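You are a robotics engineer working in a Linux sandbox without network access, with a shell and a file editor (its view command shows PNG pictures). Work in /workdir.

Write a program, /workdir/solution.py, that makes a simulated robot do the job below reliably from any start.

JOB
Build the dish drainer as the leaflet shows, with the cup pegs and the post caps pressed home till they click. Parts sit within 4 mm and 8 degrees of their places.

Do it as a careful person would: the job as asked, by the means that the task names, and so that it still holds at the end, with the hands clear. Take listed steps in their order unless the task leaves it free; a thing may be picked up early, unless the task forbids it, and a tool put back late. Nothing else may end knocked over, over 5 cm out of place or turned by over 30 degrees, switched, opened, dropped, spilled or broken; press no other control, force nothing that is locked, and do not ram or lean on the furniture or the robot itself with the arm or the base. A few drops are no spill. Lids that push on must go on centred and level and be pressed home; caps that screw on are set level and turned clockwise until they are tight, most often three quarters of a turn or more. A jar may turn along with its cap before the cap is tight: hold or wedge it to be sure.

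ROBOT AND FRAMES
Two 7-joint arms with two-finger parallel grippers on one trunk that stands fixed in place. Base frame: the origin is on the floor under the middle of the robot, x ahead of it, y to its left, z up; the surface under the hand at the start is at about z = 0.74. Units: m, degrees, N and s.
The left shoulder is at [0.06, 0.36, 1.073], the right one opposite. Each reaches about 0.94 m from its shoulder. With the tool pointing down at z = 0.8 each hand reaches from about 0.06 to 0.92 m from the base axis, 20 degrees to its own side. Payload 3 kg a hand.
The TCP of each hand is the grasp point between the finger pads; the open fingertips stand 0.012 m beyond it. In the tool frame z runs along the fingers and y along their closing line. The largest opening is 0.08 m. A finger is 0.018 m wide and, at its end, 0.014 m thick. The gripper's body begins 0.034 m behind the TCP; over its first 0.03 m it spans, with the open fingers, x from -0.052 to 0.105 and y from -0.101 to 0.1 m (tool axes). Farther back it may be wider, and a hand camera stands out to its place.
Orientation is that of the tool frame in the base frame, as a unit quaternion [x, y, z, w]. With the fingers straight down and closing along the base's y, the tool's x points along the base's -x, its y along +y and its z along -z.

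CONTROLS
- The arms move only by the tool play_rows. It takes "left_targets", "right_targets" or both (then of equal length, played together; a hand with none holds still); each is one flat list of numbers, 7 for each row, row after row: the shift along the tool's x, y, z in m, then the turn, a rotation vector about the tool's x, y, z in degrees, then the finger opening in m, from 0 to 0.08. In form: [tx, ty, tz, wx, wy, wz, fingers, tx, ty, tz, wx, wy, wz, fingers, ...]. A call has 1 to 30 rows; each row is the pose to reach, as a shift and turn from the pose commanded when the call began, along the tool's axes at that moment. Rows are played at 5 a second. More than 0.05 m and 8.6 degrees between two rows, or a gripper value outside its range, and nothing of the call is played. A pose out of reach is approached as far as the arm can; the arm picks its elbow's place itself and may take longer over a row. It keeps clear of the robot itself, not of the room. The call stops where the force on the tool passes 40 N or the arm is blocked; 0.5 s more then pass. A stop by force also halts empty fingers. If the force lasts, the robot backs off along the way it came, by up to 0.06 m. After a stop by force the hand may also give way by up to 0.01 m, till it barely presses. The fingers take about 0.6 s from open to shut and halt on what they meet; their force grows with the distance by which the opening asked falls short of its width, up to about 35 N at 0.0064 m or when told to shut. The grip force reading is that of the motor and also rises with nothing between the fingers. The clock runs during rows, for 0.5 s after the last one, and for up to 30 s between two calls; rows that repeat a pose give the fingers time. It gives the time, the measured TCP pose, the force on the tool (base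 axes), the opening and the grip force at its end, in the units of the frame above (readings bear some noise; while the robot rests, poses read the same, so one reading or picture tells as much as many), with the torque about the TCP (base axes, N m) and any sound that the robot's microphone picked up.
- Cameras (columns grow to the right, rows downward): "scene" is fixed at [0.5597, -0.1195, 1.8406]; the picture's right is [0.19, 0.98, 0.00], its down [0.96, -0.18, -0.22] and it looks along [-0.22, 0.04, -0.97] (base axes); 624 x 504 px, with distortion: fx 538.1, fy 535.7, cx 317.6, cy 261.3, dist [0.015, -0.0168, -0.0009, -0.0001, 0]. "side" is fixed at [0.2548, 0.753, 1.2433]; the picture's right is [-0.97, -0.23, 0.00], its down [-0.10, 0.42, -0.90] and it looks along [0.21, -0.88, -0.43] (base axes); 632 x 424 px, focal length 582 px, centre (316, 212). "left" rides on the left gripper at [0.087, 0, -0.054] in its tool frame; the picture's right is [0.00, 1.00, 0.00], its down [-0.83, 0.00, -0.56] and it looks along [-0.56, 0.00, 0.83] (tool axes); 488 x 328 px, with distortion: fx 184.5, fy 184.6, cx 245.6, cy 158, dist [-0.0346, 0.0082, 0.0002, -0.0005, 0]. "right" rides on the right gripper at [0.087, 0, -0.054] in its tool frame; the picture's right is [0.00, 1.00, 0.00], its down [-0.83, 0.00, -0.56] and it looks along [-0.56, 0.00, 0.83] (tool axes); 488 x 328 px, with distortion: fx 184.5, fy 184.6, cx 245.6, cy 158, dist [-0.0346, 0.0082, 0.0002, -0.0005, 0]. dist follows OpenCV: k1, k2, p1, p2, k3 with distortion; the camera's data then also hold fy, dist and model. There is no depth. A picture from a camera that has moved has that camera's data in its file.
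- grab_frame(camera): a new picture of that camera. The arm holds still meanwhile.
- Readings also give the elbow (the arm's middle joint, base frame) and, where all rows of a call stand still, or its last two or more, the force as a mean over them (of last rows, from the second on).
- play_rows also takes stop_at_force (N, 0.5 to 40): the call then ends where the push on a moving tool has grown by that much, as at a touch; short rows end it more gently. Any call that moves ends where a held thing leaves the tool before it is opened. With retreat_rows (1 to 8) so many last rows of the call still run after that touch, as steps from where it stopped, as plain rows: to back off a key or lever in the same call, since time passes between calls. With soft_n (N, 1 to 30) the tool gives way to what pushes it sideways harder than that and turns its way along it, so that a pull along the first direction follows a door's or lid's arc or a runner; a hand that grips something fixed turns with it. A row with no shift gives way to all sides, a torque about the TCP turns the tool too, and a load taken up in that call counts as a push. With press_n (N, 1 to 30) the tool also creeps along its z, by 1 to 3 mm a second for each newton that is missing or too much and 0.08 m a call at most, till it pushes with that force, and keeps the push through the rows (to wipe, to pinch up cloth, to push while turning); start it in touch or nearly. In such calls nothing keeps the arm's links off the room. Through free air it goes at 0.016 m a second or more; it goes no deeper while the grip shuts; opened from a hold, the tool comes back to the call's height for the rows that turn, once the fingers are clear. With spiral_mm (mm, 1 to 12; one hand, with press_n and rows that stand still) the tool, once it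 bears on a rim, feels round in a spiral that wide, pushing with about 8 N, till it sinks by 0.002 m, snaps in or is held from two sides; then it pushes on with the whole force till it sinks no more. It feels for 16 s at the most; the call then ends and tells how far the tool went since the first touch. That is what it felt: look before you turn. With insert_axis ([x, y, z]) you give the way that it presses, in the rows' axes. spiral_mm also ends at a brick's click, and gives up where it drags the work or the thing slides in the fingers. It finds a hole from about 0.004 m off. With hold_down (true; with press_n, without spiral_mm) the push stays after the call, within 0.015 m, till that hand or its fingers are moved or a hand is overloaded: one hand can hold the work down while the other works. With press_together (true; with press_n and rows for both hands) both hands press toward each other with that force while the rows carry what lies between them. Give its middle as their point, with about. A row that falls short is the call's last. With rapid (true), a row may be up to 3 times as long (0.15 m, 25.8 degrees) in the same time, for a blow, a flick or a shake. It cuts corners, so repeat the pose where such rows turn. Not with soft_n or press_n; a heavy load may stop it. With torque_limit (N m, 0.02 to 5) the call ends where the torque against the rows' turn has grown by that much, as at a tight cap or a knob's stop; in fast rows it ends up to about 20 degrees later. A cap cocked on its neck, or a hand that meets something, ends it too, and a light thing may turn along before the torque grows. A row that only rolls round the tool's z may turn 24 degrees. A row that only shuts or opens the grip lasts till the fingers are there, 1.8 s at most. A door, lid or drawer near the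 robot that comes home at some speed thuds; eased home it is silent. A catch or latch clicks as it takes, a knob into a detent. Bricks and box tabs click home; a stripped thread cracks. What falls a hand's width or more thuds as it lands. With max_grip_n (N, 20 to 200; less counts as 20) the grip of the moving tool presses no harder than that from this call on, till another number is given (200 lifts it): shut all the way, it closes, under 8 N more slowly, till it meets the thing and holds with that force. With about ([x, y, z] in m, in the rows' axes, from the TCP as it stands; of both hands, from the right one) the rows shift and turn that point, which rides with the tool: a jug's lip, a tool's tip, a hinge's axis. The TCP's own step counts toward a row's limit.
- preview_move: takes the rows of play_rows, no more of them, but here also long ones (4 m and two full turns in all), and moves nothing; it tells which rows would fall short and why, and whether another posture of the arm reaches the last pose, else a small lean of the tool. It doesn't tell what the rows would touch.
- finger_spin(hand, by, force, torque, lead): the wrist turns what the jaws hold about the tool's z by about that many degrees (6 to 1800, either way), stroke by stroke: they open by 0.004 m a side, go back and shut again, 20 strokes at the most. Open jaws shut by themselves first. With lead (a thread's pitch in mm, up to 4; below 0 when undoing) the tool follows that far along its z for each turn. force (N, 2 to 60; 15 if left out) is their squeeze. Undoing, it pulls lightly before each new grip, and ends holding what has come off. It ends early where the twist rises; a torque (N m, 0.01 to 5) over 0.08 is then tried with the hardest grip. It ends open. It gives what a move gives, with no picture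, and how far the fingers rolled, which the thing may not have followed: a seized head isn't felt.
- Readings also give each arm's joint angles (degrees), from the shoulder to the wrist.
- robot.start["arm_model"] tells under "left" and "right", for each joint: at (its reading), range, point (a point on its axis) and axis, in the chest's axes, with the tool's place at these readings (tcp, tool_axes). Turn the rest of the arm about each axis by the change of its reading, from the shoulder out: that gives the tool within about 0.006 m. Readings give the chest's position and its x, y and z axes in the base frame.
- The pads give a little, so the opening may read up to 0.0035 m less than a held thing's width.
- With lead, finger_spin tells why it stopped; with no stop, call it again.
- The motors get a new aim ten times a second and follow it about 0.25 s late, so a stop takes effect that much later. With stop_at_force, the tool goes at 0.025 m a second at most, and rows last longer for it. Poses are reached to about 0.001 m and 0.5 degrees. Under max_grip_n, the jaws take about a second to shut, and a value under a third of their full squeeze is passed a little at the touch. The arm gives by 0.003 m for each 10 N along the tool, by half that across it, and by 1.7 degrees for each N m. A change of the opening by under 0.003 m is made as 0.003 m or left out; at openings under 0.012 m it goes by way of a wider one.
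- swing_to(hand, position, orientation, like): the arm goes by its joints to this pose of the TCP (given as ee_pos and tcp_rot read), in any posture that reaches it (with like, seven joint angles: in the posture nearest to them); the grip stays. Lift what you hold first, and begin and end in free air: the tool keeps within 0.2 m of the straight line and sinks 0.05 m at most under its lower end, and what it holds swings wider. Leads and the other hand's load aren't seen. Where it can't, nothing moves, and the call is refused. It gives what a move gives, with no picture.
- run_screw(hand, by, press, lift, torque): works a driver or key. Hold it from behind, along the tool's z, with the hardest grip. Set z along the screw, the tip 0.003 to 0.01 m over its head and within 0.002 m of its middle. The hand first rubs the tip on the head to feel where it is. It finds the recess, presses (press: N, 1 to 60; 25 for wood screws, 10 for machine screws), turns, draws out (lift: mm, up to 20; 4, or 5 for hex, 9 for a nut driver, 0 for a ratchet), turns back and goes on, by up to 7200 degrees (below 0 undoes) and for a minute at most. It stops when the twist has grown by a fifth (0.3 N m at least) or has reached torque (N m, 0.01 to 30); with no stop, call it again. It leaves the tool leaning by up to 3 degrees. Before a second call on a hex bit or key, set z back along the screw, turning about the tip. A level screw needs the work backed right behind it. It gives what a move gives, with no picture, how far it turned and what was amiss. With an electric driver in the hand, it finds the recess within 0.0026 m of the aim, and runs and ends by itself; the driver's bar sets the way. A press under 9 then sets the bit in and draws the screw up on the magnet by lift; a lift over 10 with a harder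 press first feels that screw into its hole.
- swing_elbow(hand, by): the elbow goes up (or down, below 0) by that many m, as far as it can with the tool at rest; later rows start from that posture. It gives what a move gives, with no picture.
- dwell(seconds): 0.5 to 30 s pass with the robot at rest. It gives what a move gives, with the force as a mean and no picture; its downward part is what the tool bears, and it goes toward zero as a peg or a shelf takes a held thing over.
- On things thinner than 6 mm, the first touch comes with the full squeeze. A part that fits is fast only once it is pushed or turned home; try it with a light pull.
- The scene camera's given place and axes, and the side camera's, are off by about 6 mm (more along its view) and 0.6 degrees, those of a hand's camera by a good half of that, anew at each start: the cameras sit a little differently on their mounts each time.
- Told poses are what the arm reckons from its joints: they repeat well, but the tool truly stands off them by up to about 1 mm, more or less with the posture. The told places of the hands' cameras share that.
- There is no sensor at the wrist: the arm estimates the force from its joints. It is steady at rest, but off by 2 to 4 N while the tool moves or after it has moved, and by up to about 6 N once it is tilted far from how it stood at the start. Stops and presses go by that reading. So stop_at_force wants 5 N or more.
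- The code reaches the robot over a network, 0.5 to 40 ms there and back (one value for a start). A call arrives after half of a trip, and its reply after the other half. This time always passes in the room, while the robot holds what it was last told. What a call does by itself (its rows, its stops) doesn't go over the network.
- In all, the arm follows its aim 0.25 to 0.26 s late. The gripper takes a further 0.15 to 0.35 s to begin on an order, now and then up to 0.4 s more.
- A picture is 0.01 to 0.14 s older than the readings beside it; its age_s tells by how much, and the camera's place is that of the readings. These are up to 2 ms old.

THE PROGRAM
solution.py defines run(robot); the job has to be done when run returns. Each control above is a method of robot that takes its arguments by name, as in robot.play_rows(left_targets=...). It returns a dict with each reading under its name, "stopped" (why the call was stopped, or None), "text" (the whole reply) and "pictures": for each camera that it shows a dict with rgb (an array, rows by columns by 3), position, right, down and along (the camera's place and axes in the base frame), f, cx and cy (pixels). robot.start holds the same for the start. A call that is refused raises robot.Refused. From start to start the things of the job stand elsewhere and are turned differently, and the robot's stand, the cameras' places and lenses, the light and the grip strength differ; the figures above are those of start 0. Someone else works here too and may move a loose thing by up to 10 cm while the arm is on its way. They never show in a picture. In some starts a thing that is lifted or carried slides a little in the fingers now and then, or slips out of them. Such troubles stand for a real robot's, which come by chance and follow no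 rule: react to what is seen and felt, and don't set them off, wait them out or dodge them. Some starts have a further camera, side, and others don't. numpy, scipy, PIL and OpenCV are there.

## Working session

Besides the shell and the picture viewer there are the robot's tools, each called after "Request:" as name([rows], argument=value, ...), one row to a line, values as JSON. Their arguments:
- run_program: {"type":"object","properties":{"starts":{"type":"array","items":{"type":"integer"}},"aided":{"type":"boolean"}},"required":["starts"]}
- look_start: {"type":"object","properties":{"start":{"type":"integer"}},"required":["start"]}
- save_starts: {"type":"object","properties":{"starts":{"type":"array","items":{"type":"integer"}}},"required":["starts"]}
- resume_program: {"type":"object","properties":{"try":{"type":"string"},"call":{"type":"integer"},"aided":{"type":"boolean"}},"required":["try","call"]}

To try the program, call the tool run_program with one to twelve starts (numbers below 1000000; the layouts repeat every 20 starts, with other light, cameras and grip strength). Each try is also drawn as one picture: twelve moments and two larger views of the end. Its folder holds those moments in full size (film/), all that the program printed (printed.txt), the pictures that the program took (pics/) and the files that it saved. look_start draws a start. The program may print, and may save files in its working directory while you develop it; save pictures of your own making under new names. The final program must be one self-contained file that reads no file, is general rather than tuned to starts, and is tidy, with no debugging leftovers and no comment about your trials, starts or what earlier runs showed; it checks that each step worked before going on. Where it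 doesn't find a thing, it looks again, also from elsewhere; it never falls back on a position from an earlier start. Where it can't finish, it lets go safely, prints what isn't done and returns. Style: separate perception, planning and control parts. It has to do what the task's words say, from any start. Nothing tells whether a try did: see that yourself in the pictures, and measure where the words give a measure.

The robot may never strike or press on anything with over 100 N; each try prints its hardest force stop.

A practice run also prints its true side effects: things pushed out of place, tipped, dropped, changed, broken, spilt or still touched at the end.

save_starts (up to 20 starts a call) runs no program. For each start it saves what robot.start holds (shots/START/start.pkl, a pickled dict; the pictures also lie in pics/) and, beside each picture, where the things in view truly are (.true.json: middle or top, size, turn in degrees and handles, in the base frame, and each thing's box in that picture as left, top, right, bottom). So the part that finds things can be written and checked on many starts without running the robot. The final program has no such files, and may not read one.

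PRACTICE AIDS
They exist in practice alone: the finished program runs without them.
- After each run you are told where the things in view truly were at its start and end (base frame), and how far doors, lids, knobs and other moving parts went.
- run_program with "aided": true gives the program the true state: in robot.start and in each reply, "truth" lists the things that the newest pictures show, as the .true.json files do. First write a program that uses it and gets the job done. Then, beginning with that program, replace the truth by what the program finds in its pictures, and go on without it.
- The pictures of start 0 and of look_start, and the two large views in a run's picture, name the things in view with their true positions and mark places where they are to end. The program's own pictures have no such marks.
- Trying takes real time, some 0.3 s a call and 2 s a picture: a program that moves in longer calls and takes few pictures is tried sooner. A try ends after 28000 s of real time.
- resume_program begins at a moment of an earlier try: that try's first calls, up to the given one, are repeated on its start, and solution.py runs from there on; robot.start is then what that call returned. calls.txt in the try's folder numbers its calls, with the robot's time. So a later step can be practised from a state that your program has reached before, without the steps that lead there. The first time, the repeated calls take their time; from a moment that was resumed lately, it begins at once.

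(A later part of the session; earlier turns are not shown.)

```bash
cd /workdir && sed -n 717,780p solution.py; sed -n 875,1135p solution.py; sed -n 2100,2166p solution.py
```

```text
def spot(views, mark, heights, most, area=TABLE_AREA, solids=()):
    """Level poses at which a mark shows, the clearest first; what the solids hide is left out."""
    radii = np.linalg.norm(mark.points[:, :2], axis=1)
    step = 0.004 if radii.max() > 0.1 else 0.002
    half, signs = int(radii.max() / step) + 2, np.where(mark.cue == mark.cue[0], 1, -1)[:, None]
    kernels = {}
    for turn in np.arange(-90, 90, max(2, 0.15 / radii.max())) if np.ptp(radii) > 0.005 else [0]:
        taps = np.round(carry(pose(yaw=turn), mark.points)[:, :2] / step).astype(int) + half
        kernels[turn] = np.zeros((2 * half + 1, 2 * half + 1, 2), np.float32)
        np.add.at(kernels[turn], tuple(taps.T), (carry(pose(yaw=turn), mark.inward) * signs)[:, :2] / len(taps))
    masks = [(view.cover(solids) == np.inf).astype(np.uint8) for view in views]
    ground = table_grid(step, TABLE, area)
    best, levels_and_turns = np.full(ground.shape[:2], -np.inf), np.zeros((*ground.shape[:2], 2))
    for height in heights:
        slopes = slope_map(views, masks, ground + (0, 0, height), mark.cue[0])
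        for turn, kernel in kernels.items():
            score = sum(cv2.filter2D(slopes[k], -1, kernel[..., k], borderType=cv2.BORDER_CONSTANT) for k in (0, 1))
            levels_and_turns[score > best] = TABLE + height, turn
            np.maximum(best, score, out=best)
    rows, columns = np.nonzero((best > 0.15) & (best >= cv2.dilate(best, np.ones((9, 9)))))
    order = np.argsort(-best[rows, columns])[:most]
    return [pose(*ground[i, j, :2], *levels_and_turns[i, j]) for i, j in zip(rows[order], columns[order])]


def spot_standing(views, shape, most):
    """Rough poses of a thing that stands on the table."""
    return [at_height(place, TABLE) for place in spot(views, shape.mark, [shape.mark.points[0, 2]], most)]


def fit_fallen(views, model, guess, solids):
    """Refine the pose of a part that may lie in any way."""
    spread = np.array([0.003, 0.003, 0.003, 4, 4, 4 if model.symmetry else 1e-3])
    return fit(views, model, guess, spread, solids, pivot=model.height / 2)


def holes_near_foot(views, covers, place):
    """Whether a lying pot has been taken the wrong way round: its band of holes is nearer to the rim."""
    lead = 0
    for view, cover in zip(views, covers):
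        for x, y, _ in circle(27, 0, count=72)[26:47]:
            lines = carry(place, [[(x, y, z) for z in spaced(low, low + 0.016, MM)] for low in (0.008, 0.076)])
            if view.sees(lines.reshape(-1, 3), cover).all():
                foot, rim = np.log(view.sample(view.project(lines)).mean(-1).clip(0) + 10).std(1)
                lead += np.tanh(20 * (foot - rim))
    return lead > 0


def follow_sign(views, sign, mark, solids):
    """Fit a fallen part, starting from the pose at which its mark showed."""
    solids = [solid for solid in solids if solid[:, 2].max() > mark[2, 3] + 0.005]
    covers, spine = [view.cover(solids) for view in views], mark
    fine = np.array([-2.5, 0, 2.5]) * np.ptp(sign.tilts) / 112
    for model, angles, slide, rise in ((sign.core, (sign.turns, sign.tilts, [0]), sign.slide, sign.rise),
                                       (sign.core, (fine / 2, fine, [0]), 0.003, 0.0025),
                                       (sign.model, ([0], [0], sign.spins), 0.001, 0.0025)):
        guesses = [spine @ pose(0, 0, 0, *turn) @ inverse(sign.spine) for turn in lattice(*angles)]
        shifts = lattice(spaced(-slide, slide, 0.002), (-0.5, 0, 0.5), spaced(-rise, rise, 0.0025)) * (1, rise, 1)
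        spine = scan(views, covers, model, guesses, shifts @ sign.spine[:3, :3].T) @ sign.spine
    found = fit_fallen(views, sign.model, spine @ inverse(sign.spine), solids)
    if sign.model is LYING_POT and holes_near_foot(views, covers, found.pose):
        return found._replace(pose=found.pose @ about(POT.height / 2, pose(roll=180)))
    return found


class Thing:
    """A shape at a pose, with the model and support by which it was found, and its seat in the drainer."""

    def __init__(self, shape, place, model=None, support=1.0, seat=None):
        self.shape, self.pose, self.model, self.support, self.seat = shape, place, model or shape, support, seat
        self.trapped = self.hopeless = False

    @property
    def fallen(self):
        return tilt(self.pose) > 10

    @property
    def middle(self):
        return carry(self.pose, [0, 0, self.shape.height / 2])

    @property
    def points(self):
        return carry(self.pose, self.shape.points)

    @property
    def solids(self):
        return [carry(self.pose, solid) for solid in self.shape.solids]

    @property
    def tops(self):
        return highest(self.points) if self.fallen else carry(self.pose, self.shape.tops)

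    def rest_on_table(self):
        """Set it on the table's top, if it has been measured to stand about there or to lie below it."""
        if self.shape not in IN_RACK and not self.fallen and self.pose[2, 3] < TABLE + 0.006:
            self.pose = at_height(upright(self.pose), TABLE)
        self.pose = shifted(self.pose, z=max(TABLE - self.points[:, 2].min(), 0))

    def overlaps(self, others):
        """Whether it shares ground with any of the others."""
        if any(other.shape is self.shape and apart(self.pose, other.pose) < 0.02 for other in others):
            return True
        ground = cKDTree(np.concatenate([other.tops[:, :2] for other in others]))
        return (ground.query(self.tops[::3, :2])[0] < 0.005).mean() > 0.3


class World:
    """What is known of the table: the base, the racks, the leaflet, the loose parts, the built ones (with
    their poses on the base), the highest that other things (the clutter) may stand, and the bench: the
    bare stretch of the table that belongs to this job."""

    def __init__(self, base):
        self.base, self.racks, self.loose, self.hands = base, [], [], []
        self.built, self.holes, self.first_views = {}, {}, []
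        self.table = self.bench = np.ones(table_grid(CELL, 0).shape[:2], bool)
        self.clutter = self.leaflet = np.zeros((0, 3))

    def slot(self, shape, index):
        """Where a part is to go; rails and caps follow the pins of the posts as these were measured."""
        place = ON_BASE[shape][index]
        posts = {RAIL: (2 * index, 2 * index + 1), CAP: (index,)}.get(shape, ())
        if posts and all((POST, post) in self.built for post in posts):
            pins = np.array([carry(self.built[POST, post], [0, 0, POST.height]) for post in posts])
            x, y, _ = pins[-1] - pins[0]
            place = pose(*pins.mean(0)[:2], place[2, 3], -np.degrees(np.arctan2(x, y)))
        return self.base @ place

    def open_slots(self, shape):
        return [index for index in range(len(ON_BASE[shape])) if (shape, index) not in self.built]

    def free_holes(self, shape):
        return [hole for hole in self.holes.get(shape, ())
                if all(part.fallen or apart(hole, part.pose) > 0.01 for part in self.loose)]

    def fitted(self, shape, index, place):
        self.built[shape, index] = inverse(self.base) @ (place if shape is POST else self.slot(shape, index))

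    def take_in(self, part):
        """Enter a part that was found: as built, if it sits in a place that needs no click."""
        for index in self.open_slots(part.shape) if HANDLING[part.shape].margin else ():
            if sits_at(part.shape, part.pose, self.slot(part.shape, index)):
                self.fitted(part.shape, index, part.pose)
                return
        self.loose.append(part)

    def parts(self, shape):
        return [part for part in self.loose if part.shape is shape and not part.hopeless]

    def strays(self, shape):
        """The parts to be retrieved before another one of this shape is fitted."""
        return [part for part in self.loose if not part.hopeless and (
            part.trapped or (part.fallen and (part.shape is shape or self.on_base(pose(*part.middle)))))]

    def movable(self, part):
        """The other loose parts that can be taken out of this part's way."""
        return [other for other in self.loose if other is not part and not (other.fallen or other.hopeless)]

    def part_in(self, seat):
        return Thing(seat[0], self.base @ self.built[seat], seat=seat)

    def things(self, *left_out):
        loose = [thing for thing in self.hands + self.loose if thing not in left_out]
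        return [Thing(BASE, self.base)] + self.racks + [self.part_in(seat) for seat in self.built] + loose

    def solids(self, *left_out):
        return [solid for thing in self.things(*left_out) for solid in thing.solids]

    def tops(self, *left_out):
        return np.concatenate([self.leaflet] + [thing.tops for thing in self.things(*left_out)])

    def changed(self, gone=(), come=()):
        """The world as it would be with some loose parts gone and others come."""
        scene = copy.copy(self)
        scene.loose = [part for part in self.loose if part not in gone] + list(come)
        return scene

    def loosened(self):
        """The world with those built parts counted as loose that can simply be lifted out again."""
        held = {(RAIL, index // 2) for shape, index in self.built if shape is CAP}
        held |= {(POST, 2 * index + end) for shape, index in self.built if shape is RAIL for end in (0, 1)}
        free = [(shape, index) for shape, index in self.built if HANDLING[shape].margin and (shape, index) not in held]
        scene = self.changed(come=[self.part_in(seat) for seat in free])
        scene.built = {seat: place for seat, place in self.built.items() if seat not in free}
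        return scene

    def at_step(self, shape):
        """The world as it will be when the parts of this shape are due."""
        done = ORDER[:ORDER.index(shape)]
        later = self.changed([part for part in self.loose if part.shape in done])
        later.built = {(kind, index): place for kind in done for index, place in enumerate(ON_BASE[kind])}
        later.built.update(self.built)
        return later

    def on_table(self, points):
        return self.table[cells(points)]

    def on_base(self, place, margin=0.0):
        return (np.abs(difference(self.base, place)[:2]) < BASE.box[0, 1, :2] + margin).all()

    def is_printed(self, point):
        """Whether a point lies under the leaflet, whose pictures show the parts too."""
        return cKDTree(self.leaflet[:, :2]).query(point[:2])[0] < 0.006

    def standing(self, views, guess, radius):
        """A thing that stands on the table within the radius of a guess, as these views show it."""
        shape, near = guess.shape, best_views(views, pose(*guess.middle))
        variants = nudges((-1.5, 0, 1.5)) if shape.symmetry else nudges()
        found = fit(near, shape, guess.pose, None, self.solids(guess), radius, variants)
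        return Thing(shape, found.pose, support=found.support * (found.count > 30))

    def seated(self, views, part):
        """The fit of a part that should sit in its place on the base."""
        shape = part.shape
        model = shape.sunk(0.019) if shape in IN_RACK else shape
        return fit(views, model, part.pose, SEATED, self.solids(part), 0.002, leanings(shape), 0.01)

    def candidates(self, views, shape):
        """Unknown things on the table that look like this shape, the most alike first."""
        known = self.things()
        guesses = [Thing(shape, place) for place in spot_standing(views, shape, 20 if shape.symmetry else 60)]
        things = [self.standing(views, guess, 0.006) for guess in guesses
                  if self.on_table(guess.middle[None])[0] and not self.is_printed(guess.middle)
                  and not guess.overlaps(known)]
        return sorted(things, key=lambda thing: -thing.support)

    def find_racks(self, views):
        """Find each rack together with the parts that stand in it."""
        plates = [plate.pose @ pose(yaw=turn) for plate in self.candidates(views, RACK)[:6] for turn in (0, 180)]
        for kinds in ((HOOP,), (PEG, POST)):
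            rack = stocked_rack(*kinds)
            fits = [fit(best_views(views, plate, 3), rack, plate, radius=0.005) for plate in plates]
            best = max(fits, key=lambda found: found.support, default=None)
            if best and best.support > 0.63 and not self.parts(kinds[0]):
                self.racks.append(Thing(RACK, best.pose))
                parts = [Thing(kind, best.pose @ place) for kind in kinds for place in IN_RACK[kind]]
                self.holes.update({kind: [part.pose for part in parts] for kind in kinds})
                self.loose += parts

    def find_leaflet(self, views):
        """Find the leaflet; if it does not show clearly, it counts as clutter."""
        guesses = [guess for guess in spot_standing(views, LEAFLET, 30)
                   if difference(self.base, guess)[0] > 0.1 and self.on_table(carry(guess, [(0.1, 0, 0)]))[0]]
        fits = [fit(best_views(views, guess, 5), LEAFLET, guess, radius=0.02) for guess in guesses[:3]]
        best = max(fits, key=lambda found: found.support, default=None)
        if best and best.support > 0.4:
            self.leaflet = Thing(LEAFLET, best.pose).tops

    def admit(self, part, support):
        """Enter a standing part, if one like it is missed and it shows with this support."""
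        if part.shape in self.missing() and part.support > support and not part.overlaps(self.things()):
            self.loose.append(part)

    def screens(self, *left_out):
        """The solids of the parts, which may hide a fallen one."""
        return [solid for thing in self.things(*left_out) if thing.shape not in (BASE, RACK) for solid in thing.solids]

    def refresh(self, views, centre):
        """Follow the parts on the table near a place, which a falling part may have shifted."""
        for part in self.loose:
            if part.shape.mark and not part.fallen and np.linalg.norm((part.middle - centre)[:2]) < 0.25:
                variants = nudges((-4, -2, 0, 2, 4)) if part.shape is RAIL else nudges()
                near = best_views(views, part.pose, 3)
                found = fit(near, part.shape, part.pose, None, self.solids(part), 0.015, variants)
                if found.support > 0.65 and found.count > 40:
                    part.pose = found.pose

    def fits_in_holes(self, views, shape):
        """Fits for a part that has dropped into a rack's holes or into a place on the base."""
        holes = self.free_holes(shape) + [self.slot(shape, index) for index in self.open_slots(shape)]
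        model = shape.sunk(0.019) if shape in IN_RACK else shape
        for hole in holes:
            near = best_views(views, shifted(hole, z=shape.height), 4)
            if len(near) > 1:
                found = fit(near, model, hole, SEATED * (1, 1, 6, 1, 1, 1), self.solids(), 0.002, leanings(shape))
                if found.support > 0.72 or not self.on_base(hole) or self.is_new(model, found):
                    yield found, model

    def fits_by_signs(self, views, shape, centre, radius):
        """Fits for a part that lies anyhow within the radius of the centre."""
        others = np.r_[self.clutter, self.leaflet]
        clutter, masks = cKDTree(others[others[:, 2] > TABLE + 0.035, :2]), self.screens()
        screens = self.screens(*self.parts(RAIL)) if shape is not RAIL else masks
        for sign, (heights, most) in itertools.product(SIGNS[shape], ((LYING_HEIGHTS, 9), (PERCHED_HEIGHTS, 6))):
            reach = radius + sign.mark.points.max() + 0.01
            area = np.repeat(centre[:2], 2) + np.array([-1, 1, -1, 1]) * reach
            marks = [mark for mark in spot(views, sign.mark, heights, 80, area, masks)
                     if self.on_table(mark[None, :3, 3])[0] and clutter.query(mark[:2, 3])[0] > CELL]
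            for mark in marks[:most]:
                near = best_views(views, mark, 4)
                if len(near) > 1:
                    found = follow_sign(near, sign, mark, screens)
                    sure = found.support > 0.75 and not self.on_base(mark)
                    if found.count > 130 and (sure or (found.support > 0.5 and self.is_new(sign.model, found))):
                        yield found, sign.model

    def is_new(self, model, found):
        """Whether the edges of a fit were not there when the table was first surveyed."""
        before = fit(best_views(self.first_views, found.pose, 4), model, found.pose, SEATED)
        return before.support < 0.5 * found.support

    def bears(self, part, doubt):
        """Whether the table or one of the job's things bears the part, and it is no picture on the leaflet."""
        foot = part.points[:, 2].min()
        under = any(between(part, thing) < 0.01 for thing in self.things())
        return foot > TABLE - doubt and (foot < TABLE + doubt + 0.006 or under) and not self.is_printed(part.middle)

    def find_stray(self, views, shape, centre, radius, doubt):
        """Parts of this shape that may be near a place, in whatever pose, the likeliest first.

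        The doubt is the error in height that these views may leave.
        """
        taken, strays = [thing.middle for thing in self.things() if thing.shape is shape], []
        fits = [*self.fits_in_holes(views, shape), *self.fits_by_signs(views, shape, centre, radius)]
        for found, model in sorted(fits, key=lambda entry: -entry[0].support * min(entry[0].count, 100)):
            part = Thing(shape, found.pose, model, found.support)
            anew = all(np.linalg.norm(part.middle - other) > 0.015 for other in taken)
            sound = found.support > 0.55 and found.count > 40 and self.bears(part, doubt)
            if anew and sound and np.linalg.norm((part.middle - centre)[:2]) < 1.5 * radius:
                part.rest_on_table()
                strays.append(part)
                taken.append(part.middle)
        return strays

    def missing(self):
        return [shape for shape in ORDER if len(self.parts(shape)) < len(self.open_slots(shape))]

    def look_round(self, point, height, spread):
        """Views of a point from several sides, by the arm that is nearer to it."""
        arm = self.take_over(min(SIDES, key=lambda side: np.linalg.norm((point - shoulder(side))[:2])))
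        arm.opening = 0.0
        return [self.view_at(arm, tool) for tool in plan_views(self.world, arm.side, point, height, spread)]

    def look_closely(self, part):
        height, spread = (0.26, 0.12) if part.shape is RAIL else (0.16, 0.06)
        return self.look_round(part.middle, part.middle[2] - TABLE + height, spread)

    def examine(self, part):
        """The part as close views show it, or None if they show none."""
        views = self.look_closely(part)
        if self.world.on_base(pose(*part.middle), 0.03):
            self.track_base(views, 0.015, part.solids)
        self.world.refresh(views, part.middle)
        strays = self.world.find_stray(views, part.shape, part.middle, 0.05, 0.006)
        return strays[0] if strays else None

    def sweep(self, shape, point, height, step, area):
        """The parts that show round a point, and then in zones all over the table."""
        world = self.world
        zones = table_grid(step, TABLE, area).reshape(-1, 3)
        for zone in [point, *sorted(zones[world.on_table(zones)], key=lambda zone: np.linalg.norm(zone - point))]:
            views = self.look_round(zone, height, 0.4 * step)
            world.refresh(views, zone)
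            yield from filter(None, map(self.examine, world.find_stray(views, shape, zone, 0.8 * step, 0.02)[:3]))

    def hunt(self, shape, point):
        """Search for a part, and if need be again from nearer; a doubtful find counts if there is no other."""
        for height, step, area in ((0.33, 0.3, (0.42, 0.5, -0.52, 0.5)), (0.25, 0.22, (0.37, 0.6, -0.6, 0.52))):
            finds = []
            for part in self.sweep(shape, point, height, step, area):
                finds.append(part)
                if part.support > 0.65:
                    break
            if finds:
                part = max(finds, key=lambda find: find.support)
                self.world.take_in(part)
                return
        raise Stuck(f"no further {shape.name} was found that the hands can get at")

    def track_base(self, views, radius, carried=()):
        """Refine the base's pose on these views; False if they don't show it where it was."""
        world = self.world
        guess, solids = at_height(world.base, TABLE + 0.0005), world.solids() + list(carried)
        found = max((fit(views, BASE, guess, freed(BASE), solids, search) for search in {0, radius}),
                    key=lambda each: each.support)
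        if found.support > 0.55 and found.count > 100:
            world.base = found.pose
        return found.support > 0.55

    def refind_base(self, arm):
        x, y = self.world.base[:2, 3]
        for dx, dy in ((-0.05, 0), (-0.1, 0.1), (-0.1, -0.1)):
            view = self.view_from(arm, x + dx, y + dy, 0.40, 0, 25)
            if self.track_base([view], 0.008):
                return
            base = find_base(view, 0.4)
            if base is not None:
                self.world.base = upright(base)
                if self.track_base([view], 0.008):
                    return
        raise Trouble("the drainer's base is lost")

    # -- taking
```

View /workdir/runs/059_start120/film.png

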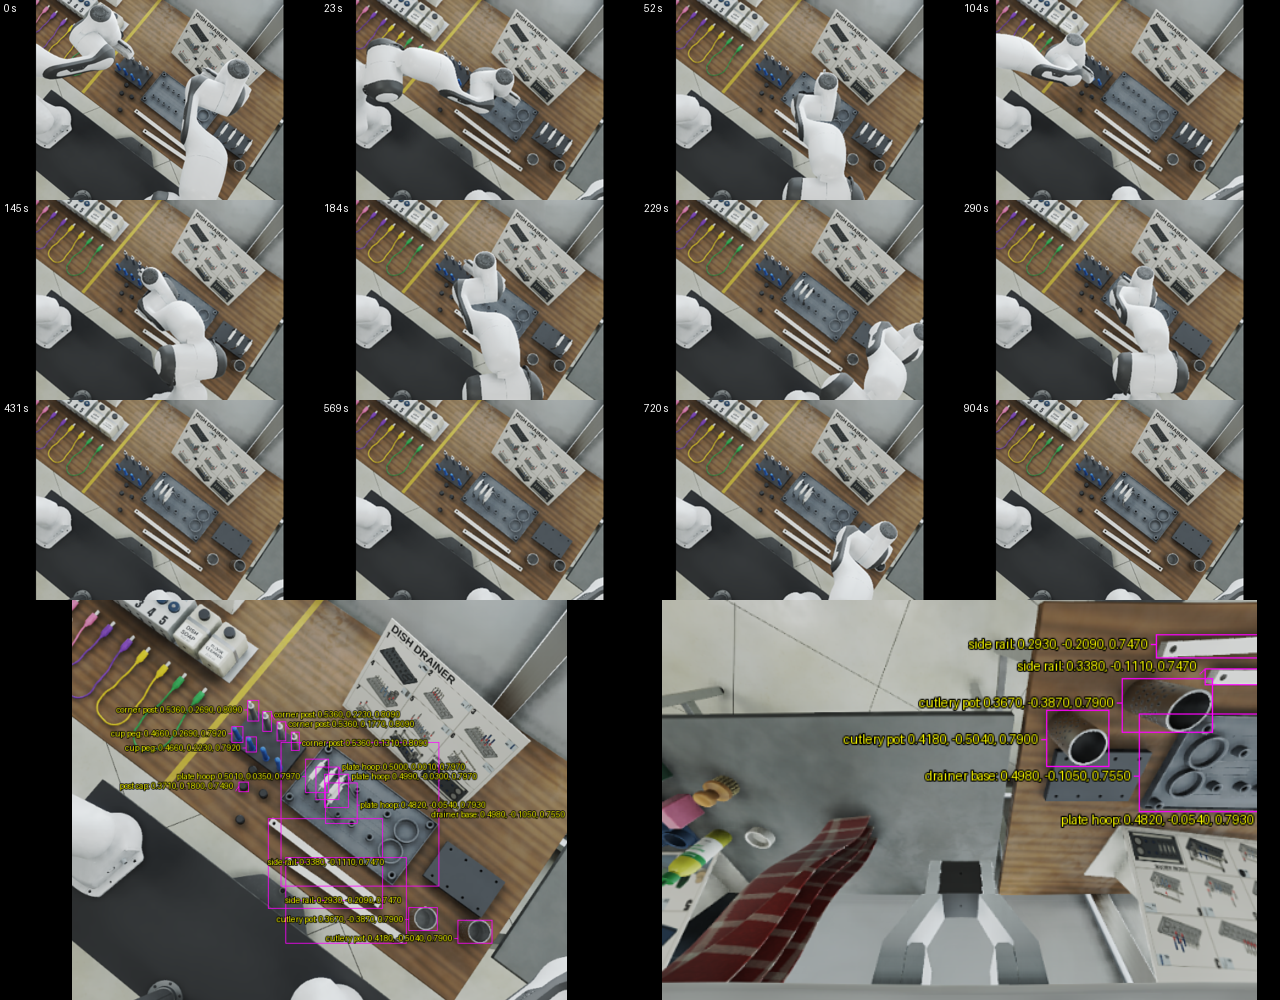

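```bash
cd /workdir && cp dev/final_d.py solution.py && python3 dev/lint.py; grep -c DEBUG solution.py; python3 -c "import solution"
```

```text
UNUSED def run
[] 123394
0
```

Request:
run_program(starts=[120,122,123,124,125,126,127,128,129,130,131])

```text
start 120: the program ran to its end; ended at 1468 s after 729 calls; force stops 0; side effects: none; picture: runs/063_start120/film.png
truly, at the start (base frame, m): drainer base middle [0.497, -0.105, 0.755], turned -91.0 degrees; plate hoop middle [0.516, -0.351, 0.791], turned -90.0 degrees; corner post middle [0.536, 0.269, 0.809], turned -90.0 degrees; plate hoop middle [0.516, -0.397, 0.791], turned -90.0 degrees; corner post middle [0.536, 0.223, 0.809], turned -90.0 degrees; plate hoop middle [0.516, -0.443, 0.791], turned -90.0 degrees; corner post middle [0.536, 0.177, 0.809], turned -90.0 degrees; plate hoop middle [0.516, -0.489, 0.791], turned -90.0 degrees; corner post middle [0.536, 0.131, 0.809], turned -90.0 degrees; cutlery pot middle [0.367, -0.387, 0.79], turned -129.0 degrees; side rail middle [0.293, -0.209, 0.747], turned -87.0 degrees; cutlery pot middle [0.418, -0.504, 0.79], turned 91.0 degrees; side rail middle [0.338, -0.111, 0.747], turned -91.0 degrees; cup peg middle [0.466, 0.269, 0.792], turned -90.0 degrees; post cap middle [0.371, 0.18, 0.749], turned -102.0 degrees; cup peg middle [0.466, 0.223, 0.792], turned -90.0 degrees
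truly, at the end (base frame, m): drainer base middle [0.498, -0.105, 0.755], turned -91.0 degrees; plate hoop middle [0.501, 0.038, 0.797], turned -91.0 degrees; corner post middle [0.419, 0.062, 0.816], turned -106.0 degrees; plate hoop middle [0.5, 0.004, 0.797], turned -91.0 degrees; corner post middle [0.412, -0.268, 0.816], turned -151.0 degrees; plate hoop middle [0.499, -0.03, 0.797], turned -91.0 degrees; corner post middle [0.583, 0.059, 0.816], turned -136.0 degrees; plate hoop middle [0.498, -0.068, 0.797], turned -91.0 degrees; corner post middle [0.576, -0.271, 0.816], turned -151.0 degrees; cutlery pot middle [0.529, -0.231, 0.8], turned -121.0 degrees; side rail middle [0.416, -0.103, 0.862], turned -91.0 degrees; cutlery pot middle [0.461, -0.229, 0.8], turned -180.0 degrees; side rail middle [0.58, -0.107, 0.862], turned -91.0 degrees; cup peg middle [0.46, -0.108, 0.799], turned -106.0 degrees; post cap middle [0.583, 0.058, 0.878], turned -175.0 degrees; cup peg middle [0.459, -0.166, 0.799], turned -107.0 degrees

start 122: the program ran to its end; ended at 949 s after 523 calls; force stops 0; side effects: none; picture: runs/063_start122/film.png
truly, at the start (base frame, m): drainer base middle [0.5, -0.155, 0.755], turned -85.0 degrees; plate hoop middle [0.516, -0.401, 0.791], turned -90.0 degrees; corner post middle [0.536, 0.219, 0.809], turned -90.0 degrees; plate hoop middle [0.516, -0.447, 0.791], turned -90.0 degrees; corner post middle [0.536, 0.173, 0.809], turned -90.0 degrees; plate hoop middle [0.516, -0.493, 0.791], turned -90.0 degrees; corner post middle [0.536, 0.127, 0.809], turned -90.0 degrees; plate hoop middle [0.516, -0.539, 0.791], turned -90.0 degrees; corner post middle [0.536, 0.081, 0.809], turned -90.0 degrees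; cutlery pot middle [0.379, -0.404, 0.79], turned 0.0 degrees; side rail middle [0.29, -0.201, 0.747], turned -95.0 degrees; cutlery pot middle [0.648, -0.465, 0.79], turned 160.0 degrees; side rail middle [0.355, -0.139, 0.747], turned -89.0 degrees; cup peg middle [0.466, 0.219, 0.792], turned -90.0 degrees; post cap middle [0.369, 0.093, 0.749], turned -127.0 degrees; cup peg middle [0.466, 0.173, 0.792], turned -90.0 degrees
truly, at the end (base frame, m): drainer base middle [0.5, -0.155, 0.755], turned -85.0 degrees; plate hoop middle [0.488, -0.016, 0.797], turned -85.0 degrees; corner post middle [0.404, 0.002, 0.816], turned -100.0 degrees; plate hoop middle [0.491, -0.05, 0.797], turned -85.0 degrees; corner post middle [0.432, -0.326, 0.816], turned -145.0 degrees; plate hoop middle [0.494, -0.084, 0.797], turned -85.0 degrees; corner post middle [0.567, 0.016, 0.816], turned -40.0 degrees; plate hoop middle [0.496, -0.117, 0.797], turned -85.0 degrees; corner post middle [0.595, -0.312, 0.816], turned -144.0 degrees; cutlery pot middle [0.477, -0.283, 0.8], turned -10.0 degrees; side rail middle [0.418, -0.162, 0.862], turned -85.0 degrees; cutlery pot middle [0.544, -0.277, 0.8], turned 179.0 degrees; side rail middle [0.581, -0.148, 0.862], turned -85.0 degrees; cup peg middle [0.463, -0.163, 0.799], turned -100.0 degrees; post cap middle [0.567, 0.016, 0.878], turned -147.0 degrees; cup peg middle [0.468, -0.221, 0.799], turned -114.0 degrees

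start 123: the program ran to its end; ended at 1759 s after 667 calls; force stops 0; side effects: none; picture: runs/063_start123/film.png
truly, at the start (base frame, m): drainer base middle [0.535, -0.078, 0.755], turned -92.0 degrees; plate hoop middle [0.566, -0.301, 0.791], turned -90.0 degrees; corner post middle [0.586, 0.319, 0.809], turned -90.0 degrees; plate hoop middle [0.566, -0.347, 0.791], turned -90.0 degrees; corner post middle [0.586, 0.273, 0.809], turned -90.0 degrees; plate hoop middle [0.566, -0.393, 0.791], turned -90.0 degrees; corner post middle [0.586, 0.227, 0.809], turned -90.0 degrees; plate hoop middle [0.566, -0.439, 0.791], turned -90.0 degrees; corner post middle [0.586, 0.181, 0.809], turned -90.0 degrees; cutlery pot middle [0.418, -0.371, 0.79], turned -70.0 degrees; side rail middle [0.331, -0.141, 0.747], turned -89.0 degrees; cutlery pot middle [0.408, -0.451, 0.79], turned -4.0 degrees; side rail middle [0.39, -0.053, 0.747], turned -94.0 degrees; cup peg middle [0.516, 0.319, 0.792], turned -90.0 degrees; post cap middle [0.441, 0.169, 0.749], turned 51.0 degrees; cup peg middle [0.516, 0.273, 0.792], turned -90.0 degrees
truly, at the end (base frame, m): drainer base middle [0.535, -0.078, 0.755], turned -92.0 degrees; plate hoop middle [0.54, 0.062, 0.797], turned -92.0 degrees; corner post middle [0.46, 0.09, 0.816], turned -107.0 degrees; plate hoop middle [0.539, 0.031, 0.797], turned -92.0 degrees; corner post middle [0.477, -0.256, 0.764], turned -157.0 degrees; plate hoop middle [0.538, -0.003, 0.797], turned -92.0 degrees; corner post middle [0.623, 0.084, 0.816], turned -33.0 degrees; plate hoop middle [0.537, -0.043, 0.797], turned -92.0 degrees; corner post middle [0.611, -0.246, 0.816], turned -150.0 degrees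; cutlery pot middle [0.564, -0.205, 0.8], turned -87.0 degrees; side rail middle [0.617, -0.081, 0.862], turned -92.0 degrees; cutlery pot middle [0.496, -0.202, 0.8], turned 24.0 degrees; side rail middle [0.611, -0.02, 0.801], turned 0.0 degrees; cup peg middle [0.498, -0.081, 0.799], turned -108.0 degrees; post cap middle [0.441, 0.169, 0.749], turned 51.0 degrees; cup peg middle [0.496, -0.138, 0.799], turned -107.0 degrees
Gave up: no further side rail was found that the hands can get at.
Not fitted: 1 x side rail.
Not fitted: 4 x post cap.

start 124: the program ran to its end; ended at 798 s after 472 calls; force stops 0; side effects: none; picture: runs/063_start124/film.png
truly, at the start (base frame, m): drainer base middle [0.514, -0.183, 0.755], turned -91.0 degrees; plate hoop middle [0.516, -0.401, 0.791], turned -90.0 degrees; corner post middle [0.536, 0.219, 0.809], turned -90.0 degrees; plate hoop middle [0.516, -0.447, 0.791], turned -90.0 degrees; corner post middle [0.536, 0.173, 0.809], turned -90.0 degrees; plate hoop middle [0.516, -0.493, 0.791], turned -90.0 degrees; corner post middle [0.536, 0.127, 0.809], turned -90.0 degrees; plate hoop middle [0.516, -0.539, 0.791], turned -90.0 degrees; corner post middle [0.536, 0.081, 0.809], turned -90.0 degrees; cutlery pot middle [0.353, -0.404, 0.79], turned 86.0 degrees; side rail middle [0.295, -0.224, 0.747], turned -91.0 degrees; cutlery pot middle [0.32, -0.498, 0.79], turned 68.0 degrees; side rail middle [0.341, -0.115, 0.747], turned -89.0 degrees; cup peg middle [0.466, 0.219, 0.792], turned -90.0 degrees; post cap middle [0.409, 0.106, 0.749], turned -18.0 degrees; cup peg middle [0.466, 0.173, 0.792], turned -90.0 degrees
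truly, at the end (base frame, m): drainer base middle [0.513, -0.183, 0.755], turned -91.0 degrees; plate hoop middle [0.516, -0.041, 0.797], turned -91.0 degrees; corner post middle [0.434, -0.017, 0.816], turned -107.0 degrees; plate hoop middle [0.515, -0.078, 0.797], turned -91.0 degrees; corner post middle [0.429, -0.347, 0.816], turned -150.0 degrees; plate hoop middle [0.515, -0.113, 0.797], turned -91.0 degrees; corner post middle [0.598, -0.02, 0.816], turned -132.0 degrees; plate hoop middle [0.514, -0.146, 0.797], turned -91.0 degrees; corner post middle [0.593, -0.349, 0.816], turned -150.0 degrees; cutlery pot middle [0.545, -0.31, 0.8], turned 116.0 degrees; side rail middle [0.431, -0.181, 0.862], turned -91.0 degrees; cutlery pot middle [0.477, -0.309, 0.8], turned 67.0 degrees; side rail middle [0.595, -0.184, 0.862], turned -91.0 degrees; cup peg middle [0.476, -0.187, 0.799], turned -106.0 degrees; post cap middle [0.593, -0.349, 0.878], turned -134.0 degrees; cup peg middle [0.475, -0.245, 0.799], turned -106.0 degrees

start 125: the program ran to its end; ended at 1167 s after 596 calls; force stops 0; side effects: none; picture: runs/063_start125/film.png
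truly, at the start (base frame, m): drainer base middle [0.495, -0.157, 0.755], turned -89.0 degrees; plate hoop middle [0.516, -0.401, 0.791], turned -90.0 degrees; corner post middle [0.536, 0.219, 0.809], turned -90.0 degrees; plate hoop middle [0.516, -0.447, 0.791], turned -90.0 degrees; corner post middle [0.536, 0.173, 0.809], turned -90.0 degrees; plate hoop middle [0.516, -0.493, 0.791], turned -90.0 degrees; corner post middle [0.536, 0.127, 0.809], turned -90.0 degrees; plate hoop middle [0.516, -0.539, 0.791], turned -90.0 degrees; corner post middle [0.536, 0.081, 0.809], turned -90.0 degrees; cutlery pot middle [0.301, -0.445, 0.79], turned 20.0 degrees; side rail middle [0.299, -0.054, 0.747], turned -86.0 degrees; cutlery pot middle [0.315, -0.531, 0.79], turned 174.0 degrees; side rail middle [0.358, -0.129, 0.747], turned -88.0 degrees; cup peg middle [0.466, 0.219, 0.792], turned -90.0 degrees; post cap middle [0.392, 0.255, 0.749], turned 79.0 degrees; cup peg middle [0.466, 0.173, 0.792], turned -90.0 degrees
truly, at the end (base frame, m): drainer base middle [0.495, -0.157, 0.755], turned -89.0 degrees; plate hoop middle [0.493, -0.014, 0.797], turned -89.0 degrees; corner post middle [0.411, 0.007, 0.816], turned -97.0 degrees; plate hoop middle [0.494, -0.052, 0.797], turned -89.0 degrees; corner post middle [0.414, -0.323, 0.816], turned -149.0 degrees; plate hoop middle [0.494, -0.085, 0.797], turned -89.0 degrees; corner post middle [0.575, 0.008, 0.816], turned -120.0 degrees; plate hoop middle [0.494, -0.12, 0.797], turned -89.0 degrees; corner post middle [0.579, -0.321, 0.816], turned -149.0 degrees; cutlery pot middle [0.53, -0.283, 0.8], turned -25.0 degrees; side rail middle [0.413, -0.158, 0.862], turned -89.0 degrees; cutlery pot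 middle [0.462, -0.284, 0.8], turned -30.0 degrees; side rail middle [0.577, -0.156, 0.862], turned -89.0 degrees; cup peg middle [0.457, -0.162, 0.799], turned -104.0 degrees; post cap middle [0.414, -0.322, 0.878], turned -10.0 degrees; cup peg middle [0.458, -0.22, 0.799], turned -104.0 degrees

start 126: the program ran to its end; ended at 890 s after 510 calls; force stops 0; side effects: none; picture: runs/063_start126/film.png
truly, at the start (base frame, m): drainer base middle [0.487, -0.127, 0.755], turned -92.0 degrees; plate hoop middle [0.516, -0.351, 0.791], turned -90.0 degrees; corner post middle [0.536, 0.269, 0.809], turned -90.0 degrees; plate hoop middle [0.516, -0.397, 0.791], turned -90.0 degrees; corner post middle [0.536, 0.223, 0.809], turned -90.0 degrees; plate hoop middle [0.516, -0.443, 0.791], turned -90.0 degrees; corner post middle [0.536, 0.177, 0.809], turned -90.0 degrees; plate hoop middle [0.516, -0.489, 0.791], turned -90.0 degrees; corner post middle [0.536, 0.131, 0.809], turned -90.0 degrees; cutlery pot middle [0.309, -0.423, 0.79], turned 168.0 degrees; side rail middle [0.285, -0.133, 0.747], turned -86.0 degrees; cutlery pot middle [0.353, -0.523, 0.79], turned -119.0 degrees; side rail middle [0.347, -0.086, 0.747], turned -88.0 degrees; cup peg middle [0.466, 0.269, 0.792], turned -90.0 degrees; post cap middle [0.362, 0.304, 0.749], turned 38.0 degrees; cup peg middle [0.466, 0.223, 0.792], turned -90.0 degrees
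truly, at the end (base frame, m): drainer base middle [0.487, -0.127, 0.755], turned -92.0 degrees; plate hoop middle [0.491, 0.016, 0.797], turned -92.0 degrees; corner post middle [0.41, 0.04, 0.816], turned -107.0 degrees; plate hoop middle [0.49, -0.021, 0.797], turned -92.0 degrees; corner post middle [0.401, -0.289, 0.816], turned -148.0 degrees; plate hoop middle [0.489, -0.052, 0.797], turned -92.0 degrees; corner post middle [0.574, 0.036, 0.816], turned -136.0 degrees; plate hoop middle [0.488, -0.089, 0.797], turned -92.0 degrees; corner post middle [0.565, -0.294, 0.816], turned -148.0 degrees; cutlery pot middle [0.45, -0.252, 0.8], turned 48.0 degrees; side rail middle [0.57, -0.13, 0.862], turned -92.0 degrees; cutlery pot middle [0.518, -0.254, 0.8], turned -91.0 degrees; side rail middle [0.406, -0.125, 0.862], turned -92.0 degrees; cup peg middle [0.45, -0.13, 0.799], turned -108.0 degrees; post cap middle [0.574, 0.036, 0.878], turned 92.0 degrees; cup peg middle [0.448, -0.188, 0.799], turned -107.0 degrees

start 127: the program ran to its end; ended at 1227 s after 609 calls; force stops 0; side effects: none; picture: runs/063_start127/film.png
truly, at the start (base frame, m): drainer base middle [0.497, -0.097, 0.755], turned -85.0 degrees; plate hoop middle [0.516, -0.351, 0.791], turned -90.0 degrees; corner post middle [0.536, 0.269, 0.809], turned -90.0 degrees; plate hoop middle [0.516, -0.397, 0.791], turned -90.0 degrees; corner post middle [0.536, 0.223, 0.809], turned -90.0 degrees; plate hoop middle [0.516, -0.443, 0.791], turned -90.0 degrees; corner post middle [0.536, 0.177, 0.809], turned -90.0 degrees; plate hoop middle [0.516, -0.489, 0.791], turned -90.0 degrees; corner post middle [0.536, 0.131, 0.809], turned -90.0 degrees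; cutlery pot middle [0.403, -0.408, 0.79], turned -88.0 degrees; side rail middle [0.311, -0.085, 0.747], turned -92.0 degrees; cutlery pot middle [0.355, -0.49, 0.79], turned 128.0 degrees; side rail middle [0.353, -0.11, 0.747], turned -90.0 degrees; cup peg middle [0.466, 0.269, 0.792], turned -90.0 degrees; post cap middle [0.362, 0.132, 0.749], turned -160.0 degrees; cup peg middle [0.466, 0.223, 0.792], turned -90.0 degrees
truly, at the end (base frame, m): drainer base middle [0.497, -0.097, 0.755], turned -85.0 degrees; plate hoop middle [0.484, 0.042, 0.797], turned -85.0 degrees; corner post middle [0.4, 0.06, 0.816], turned -98.0 degrees; plate hoop middle [0.487, 0.009, 0.797], turned -85.0 degrees; corner post middle [0.431, -0.268, 0.816], turned -143.0 degrees; plate hoop middle [0.49, -0.025, 0.797], turned -84.0 degrees; corner post middle [0.563, 0.075, 0.816], turned -129.0 degrees; plate hoop middle [0.493, -0.059, 0.797], turned -85.0 degrees; corner post middle [0.594, -0.253, 0.816], turned -143.0 degrees; cutlery pot middle [0.543, -0.219, 0.8], turned -68.0 degrees; side rail middle [0.578, -0.089, 0.862], turned -85.0 degrees; cutlery pot middle [0.476, -0.225, 0.8], turned -150.0 degrees; side rail middle [0.415, -0.105, 0.862], turned -85.0 degrees; cup peg middle [0.46, -0.105, 0.799], turned -99.0 degrees; post cap middle [0.431, -0.268, 0.878], turned 171.0 degrees; cup peg middle [0.465, -0.162, 0.799], turned 159.0 degrees

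start 128: the program ran to its end; ended at 980 s after 570 calls; force stops 0; side effects: none; picture: runs/063_start128/film.png
truly, at the start (base frame, m): drainer base middle [0.598, -0.052, 0.755], turned -95.0 degrees; plate hoop middle [0.616, -0.301, 0.791], turned -90.0 degrees; corner post middle [0.636, 0.319, 0.809], turned -90.0 degrees; plate hoop middle [0.616, -0.347, 0.791], turned -90.0 degrees; corner post middle [0.636, 0.273, 0.809], turned -90.0 degrees; plate hoop middle [0.616, -0.393, 0.791], turned -90.0 degrees; corner post middle [0.636, 0.227, 0.809], turned -90.0 degrees; plate hoop middle [0.616, -0.439, 0.791], turned -90.0 degrees; corner post middle [0.636, 0.181, 0.809], turned -90.0 degrees; cutlery pot middle [0.459, -0.339, 0.79], turned 56.0 degrees; side rail middle [0.381, -0.108, 0.747], turned -92.0 degrees; cutlery pot middle [0.387, -0.466, 0.79], turned 61.0 degrees; side rail middle [0.432, -0.002, 0.747], turned -92.0 degrees; cup peg middle [0.566, 0.319, 0.792], turned -90.0 degrees; post cap middle [0.735, 0.219, 0.749], turned 127.0 degrees; cup peg middle [0.566, 0.273, 0.792], turned -90.0 degrees
truly, at the end (base frame, m): drainer base middle [0.598, -0.052, 0.755], turned -95.0 degrees; plate hoop middle [0.61, 0.087, 0.797], turned -95.0 degrees; corner post middle [0.53, 0.119, 0.816], turned -94.0 degrees; plate hoop middle [0.607, 0.053, 0.797], turned -95.0 degrees; corner post middle [0.502, -0.209, 0.816], turned -155.0 degrees; plate hoop middle [0.604, 0.019, 0.797], turned -95.0 degrees; corner post middle [0.694, 0.105, 0.816], turned -43.0 degrees; plate hoop middle [0.601, -0.015, 0.797], turned -95.0 degrees; corner post middle [0.666, -0.223, 0.816], turned -112.0 degrees;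 cutlery pot middle [0.621, -0.18, 0.8], turned 66.0 degrees; side rail middle [0.517, -0.045, 0.862], turned -95.0 degrees; cutlery pot middle [0.554, -0.175, 0.8], turned 147.0 degrees; side rail middle [0.68, -0.06, 0.862], turned -95.0 degrees; cup peg middle [0.56, -0.053, 0.799], turned -110.0 degrees; post cap middle [0.502, -0.209, 0.878], turned 102.0 degrees; cup peg middle [0.555, -0.111, 0.799], turned -109.0 degrees

start 129: the program ran to its end; ended at 1054 s after 554 calls; force stops 0; side effects: none; picture: runs/063_start129/film.png
truly, at the start (base frame, m): drainer base middle [0.527, -0.247, 0.755], turned -92.0 degrees; plate hoop middle [0.566, -0.451, 0.791], turned -90.0 degrees; corner post middle [0.586, 0.169, 0.809], turned -90.0 degrees; plate hoop middle [0.566, -0.497, 0.791], turned -90.0 degrees; corner post middle [0.586, 0.123, 0.809], turned -90.0 degrees; plate hoop middle [0.566, -0.543, 0.791], turned -90.0 degrees; corner post middle [0.586, 0.077, 0.809], turned -90.0 degrees; plate hoop middle [0.566, -0.589, 0.791], turned -90.0 degrees; corner post middle [0.586, 0.031, 0.809], turned -90.0 degrees; cutlery pot middle [0.456, -0.523, 0.79], turned 112.0 degrees; side rail middle [0.339, -0.159, 0.747], turned -94.0 degrees; cutlery pot middle [0.35, -0.485, 0.79], turned -176.0 degrees; side rail middle [0.392, -0.24, 0.747], turned 88.0 degrees; cup peg middle [0.516, 0.169, 0.792], turned -90.0 degrees; post cap middle [0.411, 0.166, 0.749], turned 157.0 degrees; cup peg middle [0.516, 0.123, 0.792], turned -90.0 degrees
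truly, at the end (base frame, m): drainer base middle [0.527, -0.247, 0.755], turned -92.0 degrees; plate hoop middle [0.531, -0.107, 0.797], turned -91.0 degrees; corner post middle [0.45, -0.08, 0.816], turned -107.0 degrees; plate hoop middle [0.53, -0.141, 0.797], turned -91.0 degrees; corner post middle [0.44, -0.409, 0.816], turned -151.0 degrees; plate hoop middle [0.529, -0.175, 0.797], turned -92.0 degrees; corner post middle [0.613, -0.084, 0.816], turned -135.0 degrees; plate hoop middle [0.528, -0.209, 0.797], turned -92.0 degrees; corner post middle [0.604, -0.414, 0.816], turned -122.0 degrees; cutlery pot middle [0.557, -0.374, 0.8], turned 126.0 degrees; side rail middle [0.61, -0.248, 0.862], turned -92.0 degrees; cutlery pot middle [0.49, -0.372, 0.8], turned 177.0 degrees; side rail middle [0.445, -0.245, 0.862], turned 88.0 degrees; cup peg middle [0.49, -0.25, 0.799], turned -93.0 degrees; post cap middle [0.614, -0.084, 0.878], turned -154.0 degrees; cup peg middle [0.488, -0.308, 0.799], turned -92.0 degrees

start 130: the program ran to its end; ended at 923 s after 518 calls; force stops 0; side effects: none; picture: runs/063_start130/film.png
truly, at the start (base frame, m): drainer base middle [0.551, -0.161, 0.755], turned -86.0 degrees; plate hoop middle [0.566, -0.401, 0.791], turned -90.0 degrees; corner post middle [0.586, 0.219, 0.809], turned -90.0 degrees; plate hoop middle [0.566, -0.447, 0.791], turned -90.0 degrees; corner post middle [0.586, 0.173, 0.809], turned -90.0 degrees; plate hoop middle [0.566, -0.493, 0.791], turned -90.0 degrees; corner post middle [0.586, 0.127, 0.809], turned -90.0 degrees; plate hoop middle [0.566, -0.539, 0.791], turned -90.0 degrees; corner post middle [0.586, 0.081, 0.809], turned -90.0 degrees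; cutlery pot middle [0.393, -0.445, 0.79], turned -44.0 degrees; side rail middle [0.364, -0.169, 0.747], turned -90.0 degrees; cutlery pot middle [0.362, -0.568, 0.79], turned 151.0 degrees; side rail middle [0.403, -0.16, 0.747], turned -90.0 degrees; cup peg middle [0.516, 0.219, 0.792], turned -90.0 degrees; post cap middle [0.317, -0.097, 0.749], turned 142.0 degrees; cup peg middle [0.516, 0.173, 0.792], turned -90.0 degrees
truly, at the end (base frame, m): drainer base middle [0.551, -0.161, 0.755], turned -86.0 degrees; plate hoop middle [0.541, -0.021, 0.797], turned -86.0 degrees; corner post middle [0.459, -0.001, 0.816], turned -102.0 degrees; plate hoop middle [0.544, -0.055, 0.797], turned -86.0 degrees; corner post middle [0.479, -0.33, 0.816], turned -145.0 degrees; plate hoop middle [0.546, -0.089, 0.797], turned -86.0 degrees; corner post middle [0.622, 0.009, 0.816], turned -43.0 degrees; plate hoop middle [0.548, -0.123, 0.797], turned -86.0 degrees; corner post middle [0.643, -0.32, 0.816], turned -146.0 degrees; cutlery pot middle [0.593, -0.285, 0.8], turned -26.0 degrees; side rail middle [0.633, -0.155, 0.862], turned -86.0 degrees; cutlery pot middle [0.524, -0.289, 0.8], turned 154.0 degrees; side rail middle [0.469, -0.166, 0.862], turned -86.0 degrees; cup peg middle [0.513, -0.167, 0.799], turned -102.0 degrees; post cap middle [0.643, -0.32, 0.878], turned 56.0 degrees; cup peg middle [0.517, -0.225, 0.799], turned -102.0 degrees

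start 131: the program ran to its end; ended at 918 s after 504 calls; force stops 0; side effects: none; picture: runs/063_start131/film.png
truly, at the start (base frame, m): drainer base middle [0.537, -0.199, 0.755], turned -89.0 degrees; plate hoop middle [0.566, -0.451, 0.791], turned -90.0 degrees; corner post middle [0.586, 0.169, 0.809], turned -90.0 degrees; plate hoop middle [0.566, -0.497, 0.791], turned -90.0 degrees; corner post middle [0.586, 0.123, 0.809], turned -90.0 degrees; plate hoop middle [0.566, -0.543, 0.791], turned -90.0 degrees; corner post middle [0.586, 0.077, 0.809], turned -90.0 degrees; plate hoop middle [0.566, -0.589, 0.791], turned -90.0 degrees; corner post middle [0.586, 0.031, 0.809], turned -90.0 degrees; cutlery pot middle [0.426, -0.461, 0.79], turned 171.0 degrees; side rail middle [0.354, -0.197, 0.747], turned -90.0 degrees; cutlery pot middle [0.354, -0.598, 0.79], turned 170.0 degrees; side rail middle [0.399, -0.228, 0.747], turned -89.0 degrees; cup peg middle [0.516, 0.169, 0.792], turned -90.0 degrees; post cap middle [0.42, 0.028, 0.749], turned -106.0 degrees; cup peg middle [0.516, 0.123, 0.792], turned -90.0 degrees
truly, at the end (base frame, m): drainer base middle [0.537, -0.199, 0.755], turned -89.0 degrees; plate hoop middle [0.534, -0.059, 0.797], turned -89.0 degrees; corner post middle [0.452, -0.035, 0.816], turned -104.0 degrees; plate hoop middle [0.534, -0.093, 0.797], turned -89.0 degrees; corner post middle [0.458, -0.365, 0.816], turned -149.0 degrees; plate hoop middle [0.535, -0.126, 0.797], turned -89.0 degrees; corner post middle [0.616, -0.032, 0.816], turned -44.0 degrees; plate hoop middle [0.536, -0.161, 0.797], turned -89.0 degrees; corner post middle [0.622, -0.362, 0.816], turned -148.0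 degrees; cutlery pot middle [0.573, -0.324, 0.8], turned -172.0 degrees; side rail middle [0.619, -0.197, 0.862], turned -89.0 degrees; cutlery pot middle [0.505, -0.326, 0.8], turned -114.0 degrees; side rail middle [0.455, -0.2, 0.862], turned -89.0 degrees; cup peg middle [0.499, -0.204, 0.799], turned -89.0 degrees; post cap middle [0.458, -0.365, 0.878], turned -120.0 degrees; cup peg middle [0.5, -0.262, 0.799], turned -105.0 degrees
```

```bash
cd /workdir && cat dev/ends.py && python3 dev/ends.py 063; for d in runs/063_*; do echo "$d: $(cat $d/printed.txt | tr '\n' ' ')"; done
```

```text
import cv2,glob,numpy as np,sys
ims=[]
for d in sorted(glob.glob('/workdir/runs/'+sys.argv[1]+'_*')):
    f=sorted(glob.glob(d+'/film/*.png'))[-1]; im=cv2.imread(f)
    g=im.astype(int); blue=((g[...,0]>g[...,2]+45)&(g[...,0]>g[...,1]+20)).astype(np.float32)
    # window with the most peg-blue near the middle
    blue[:90]=0; blue[:,:200]=0; blue[:,520:]=0
    y,x=np.nonzero(blue); cx,cy=(int(np.median(x)),int(np.median(y))) if len(x) else (350,200)
    x0=int(np.clip(cx-135,0,640-240)); y0=int(np.clip(cy-85,0,400-160))
    c=cv2.resize(im[y0:y0+160,x0:x0+240],None,fx=2.1,fy=2.1,interpolation=cv2.INTER_CUBIC)
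    cv2.putText(c,d[-7:],(5,20),0,.7,(0,255,255),2); ims.append(c)
while len(ims)%3: ims.append(ims[0]*0)
cv2.imwrite('/workdir/pics/a.png',np.vstack([np.hstack(ims[i:i+3]) for i in range(0,len(ims),3)]))
runs/063_start120: 
runs/063_start122: 
runs/063_start123: Gave up: no further side rail was found that the hands can get at. Not fitted: 1 x side rail. Not fitted: 4 x post cap. 
runs/063_start124: 
runs/063_start125: 
runs/063_start126: 
runs/063_start127: 
runs/063_start128: 
runs/063_start129: 
runs/063_start130: 
runs/063_start131: 
```

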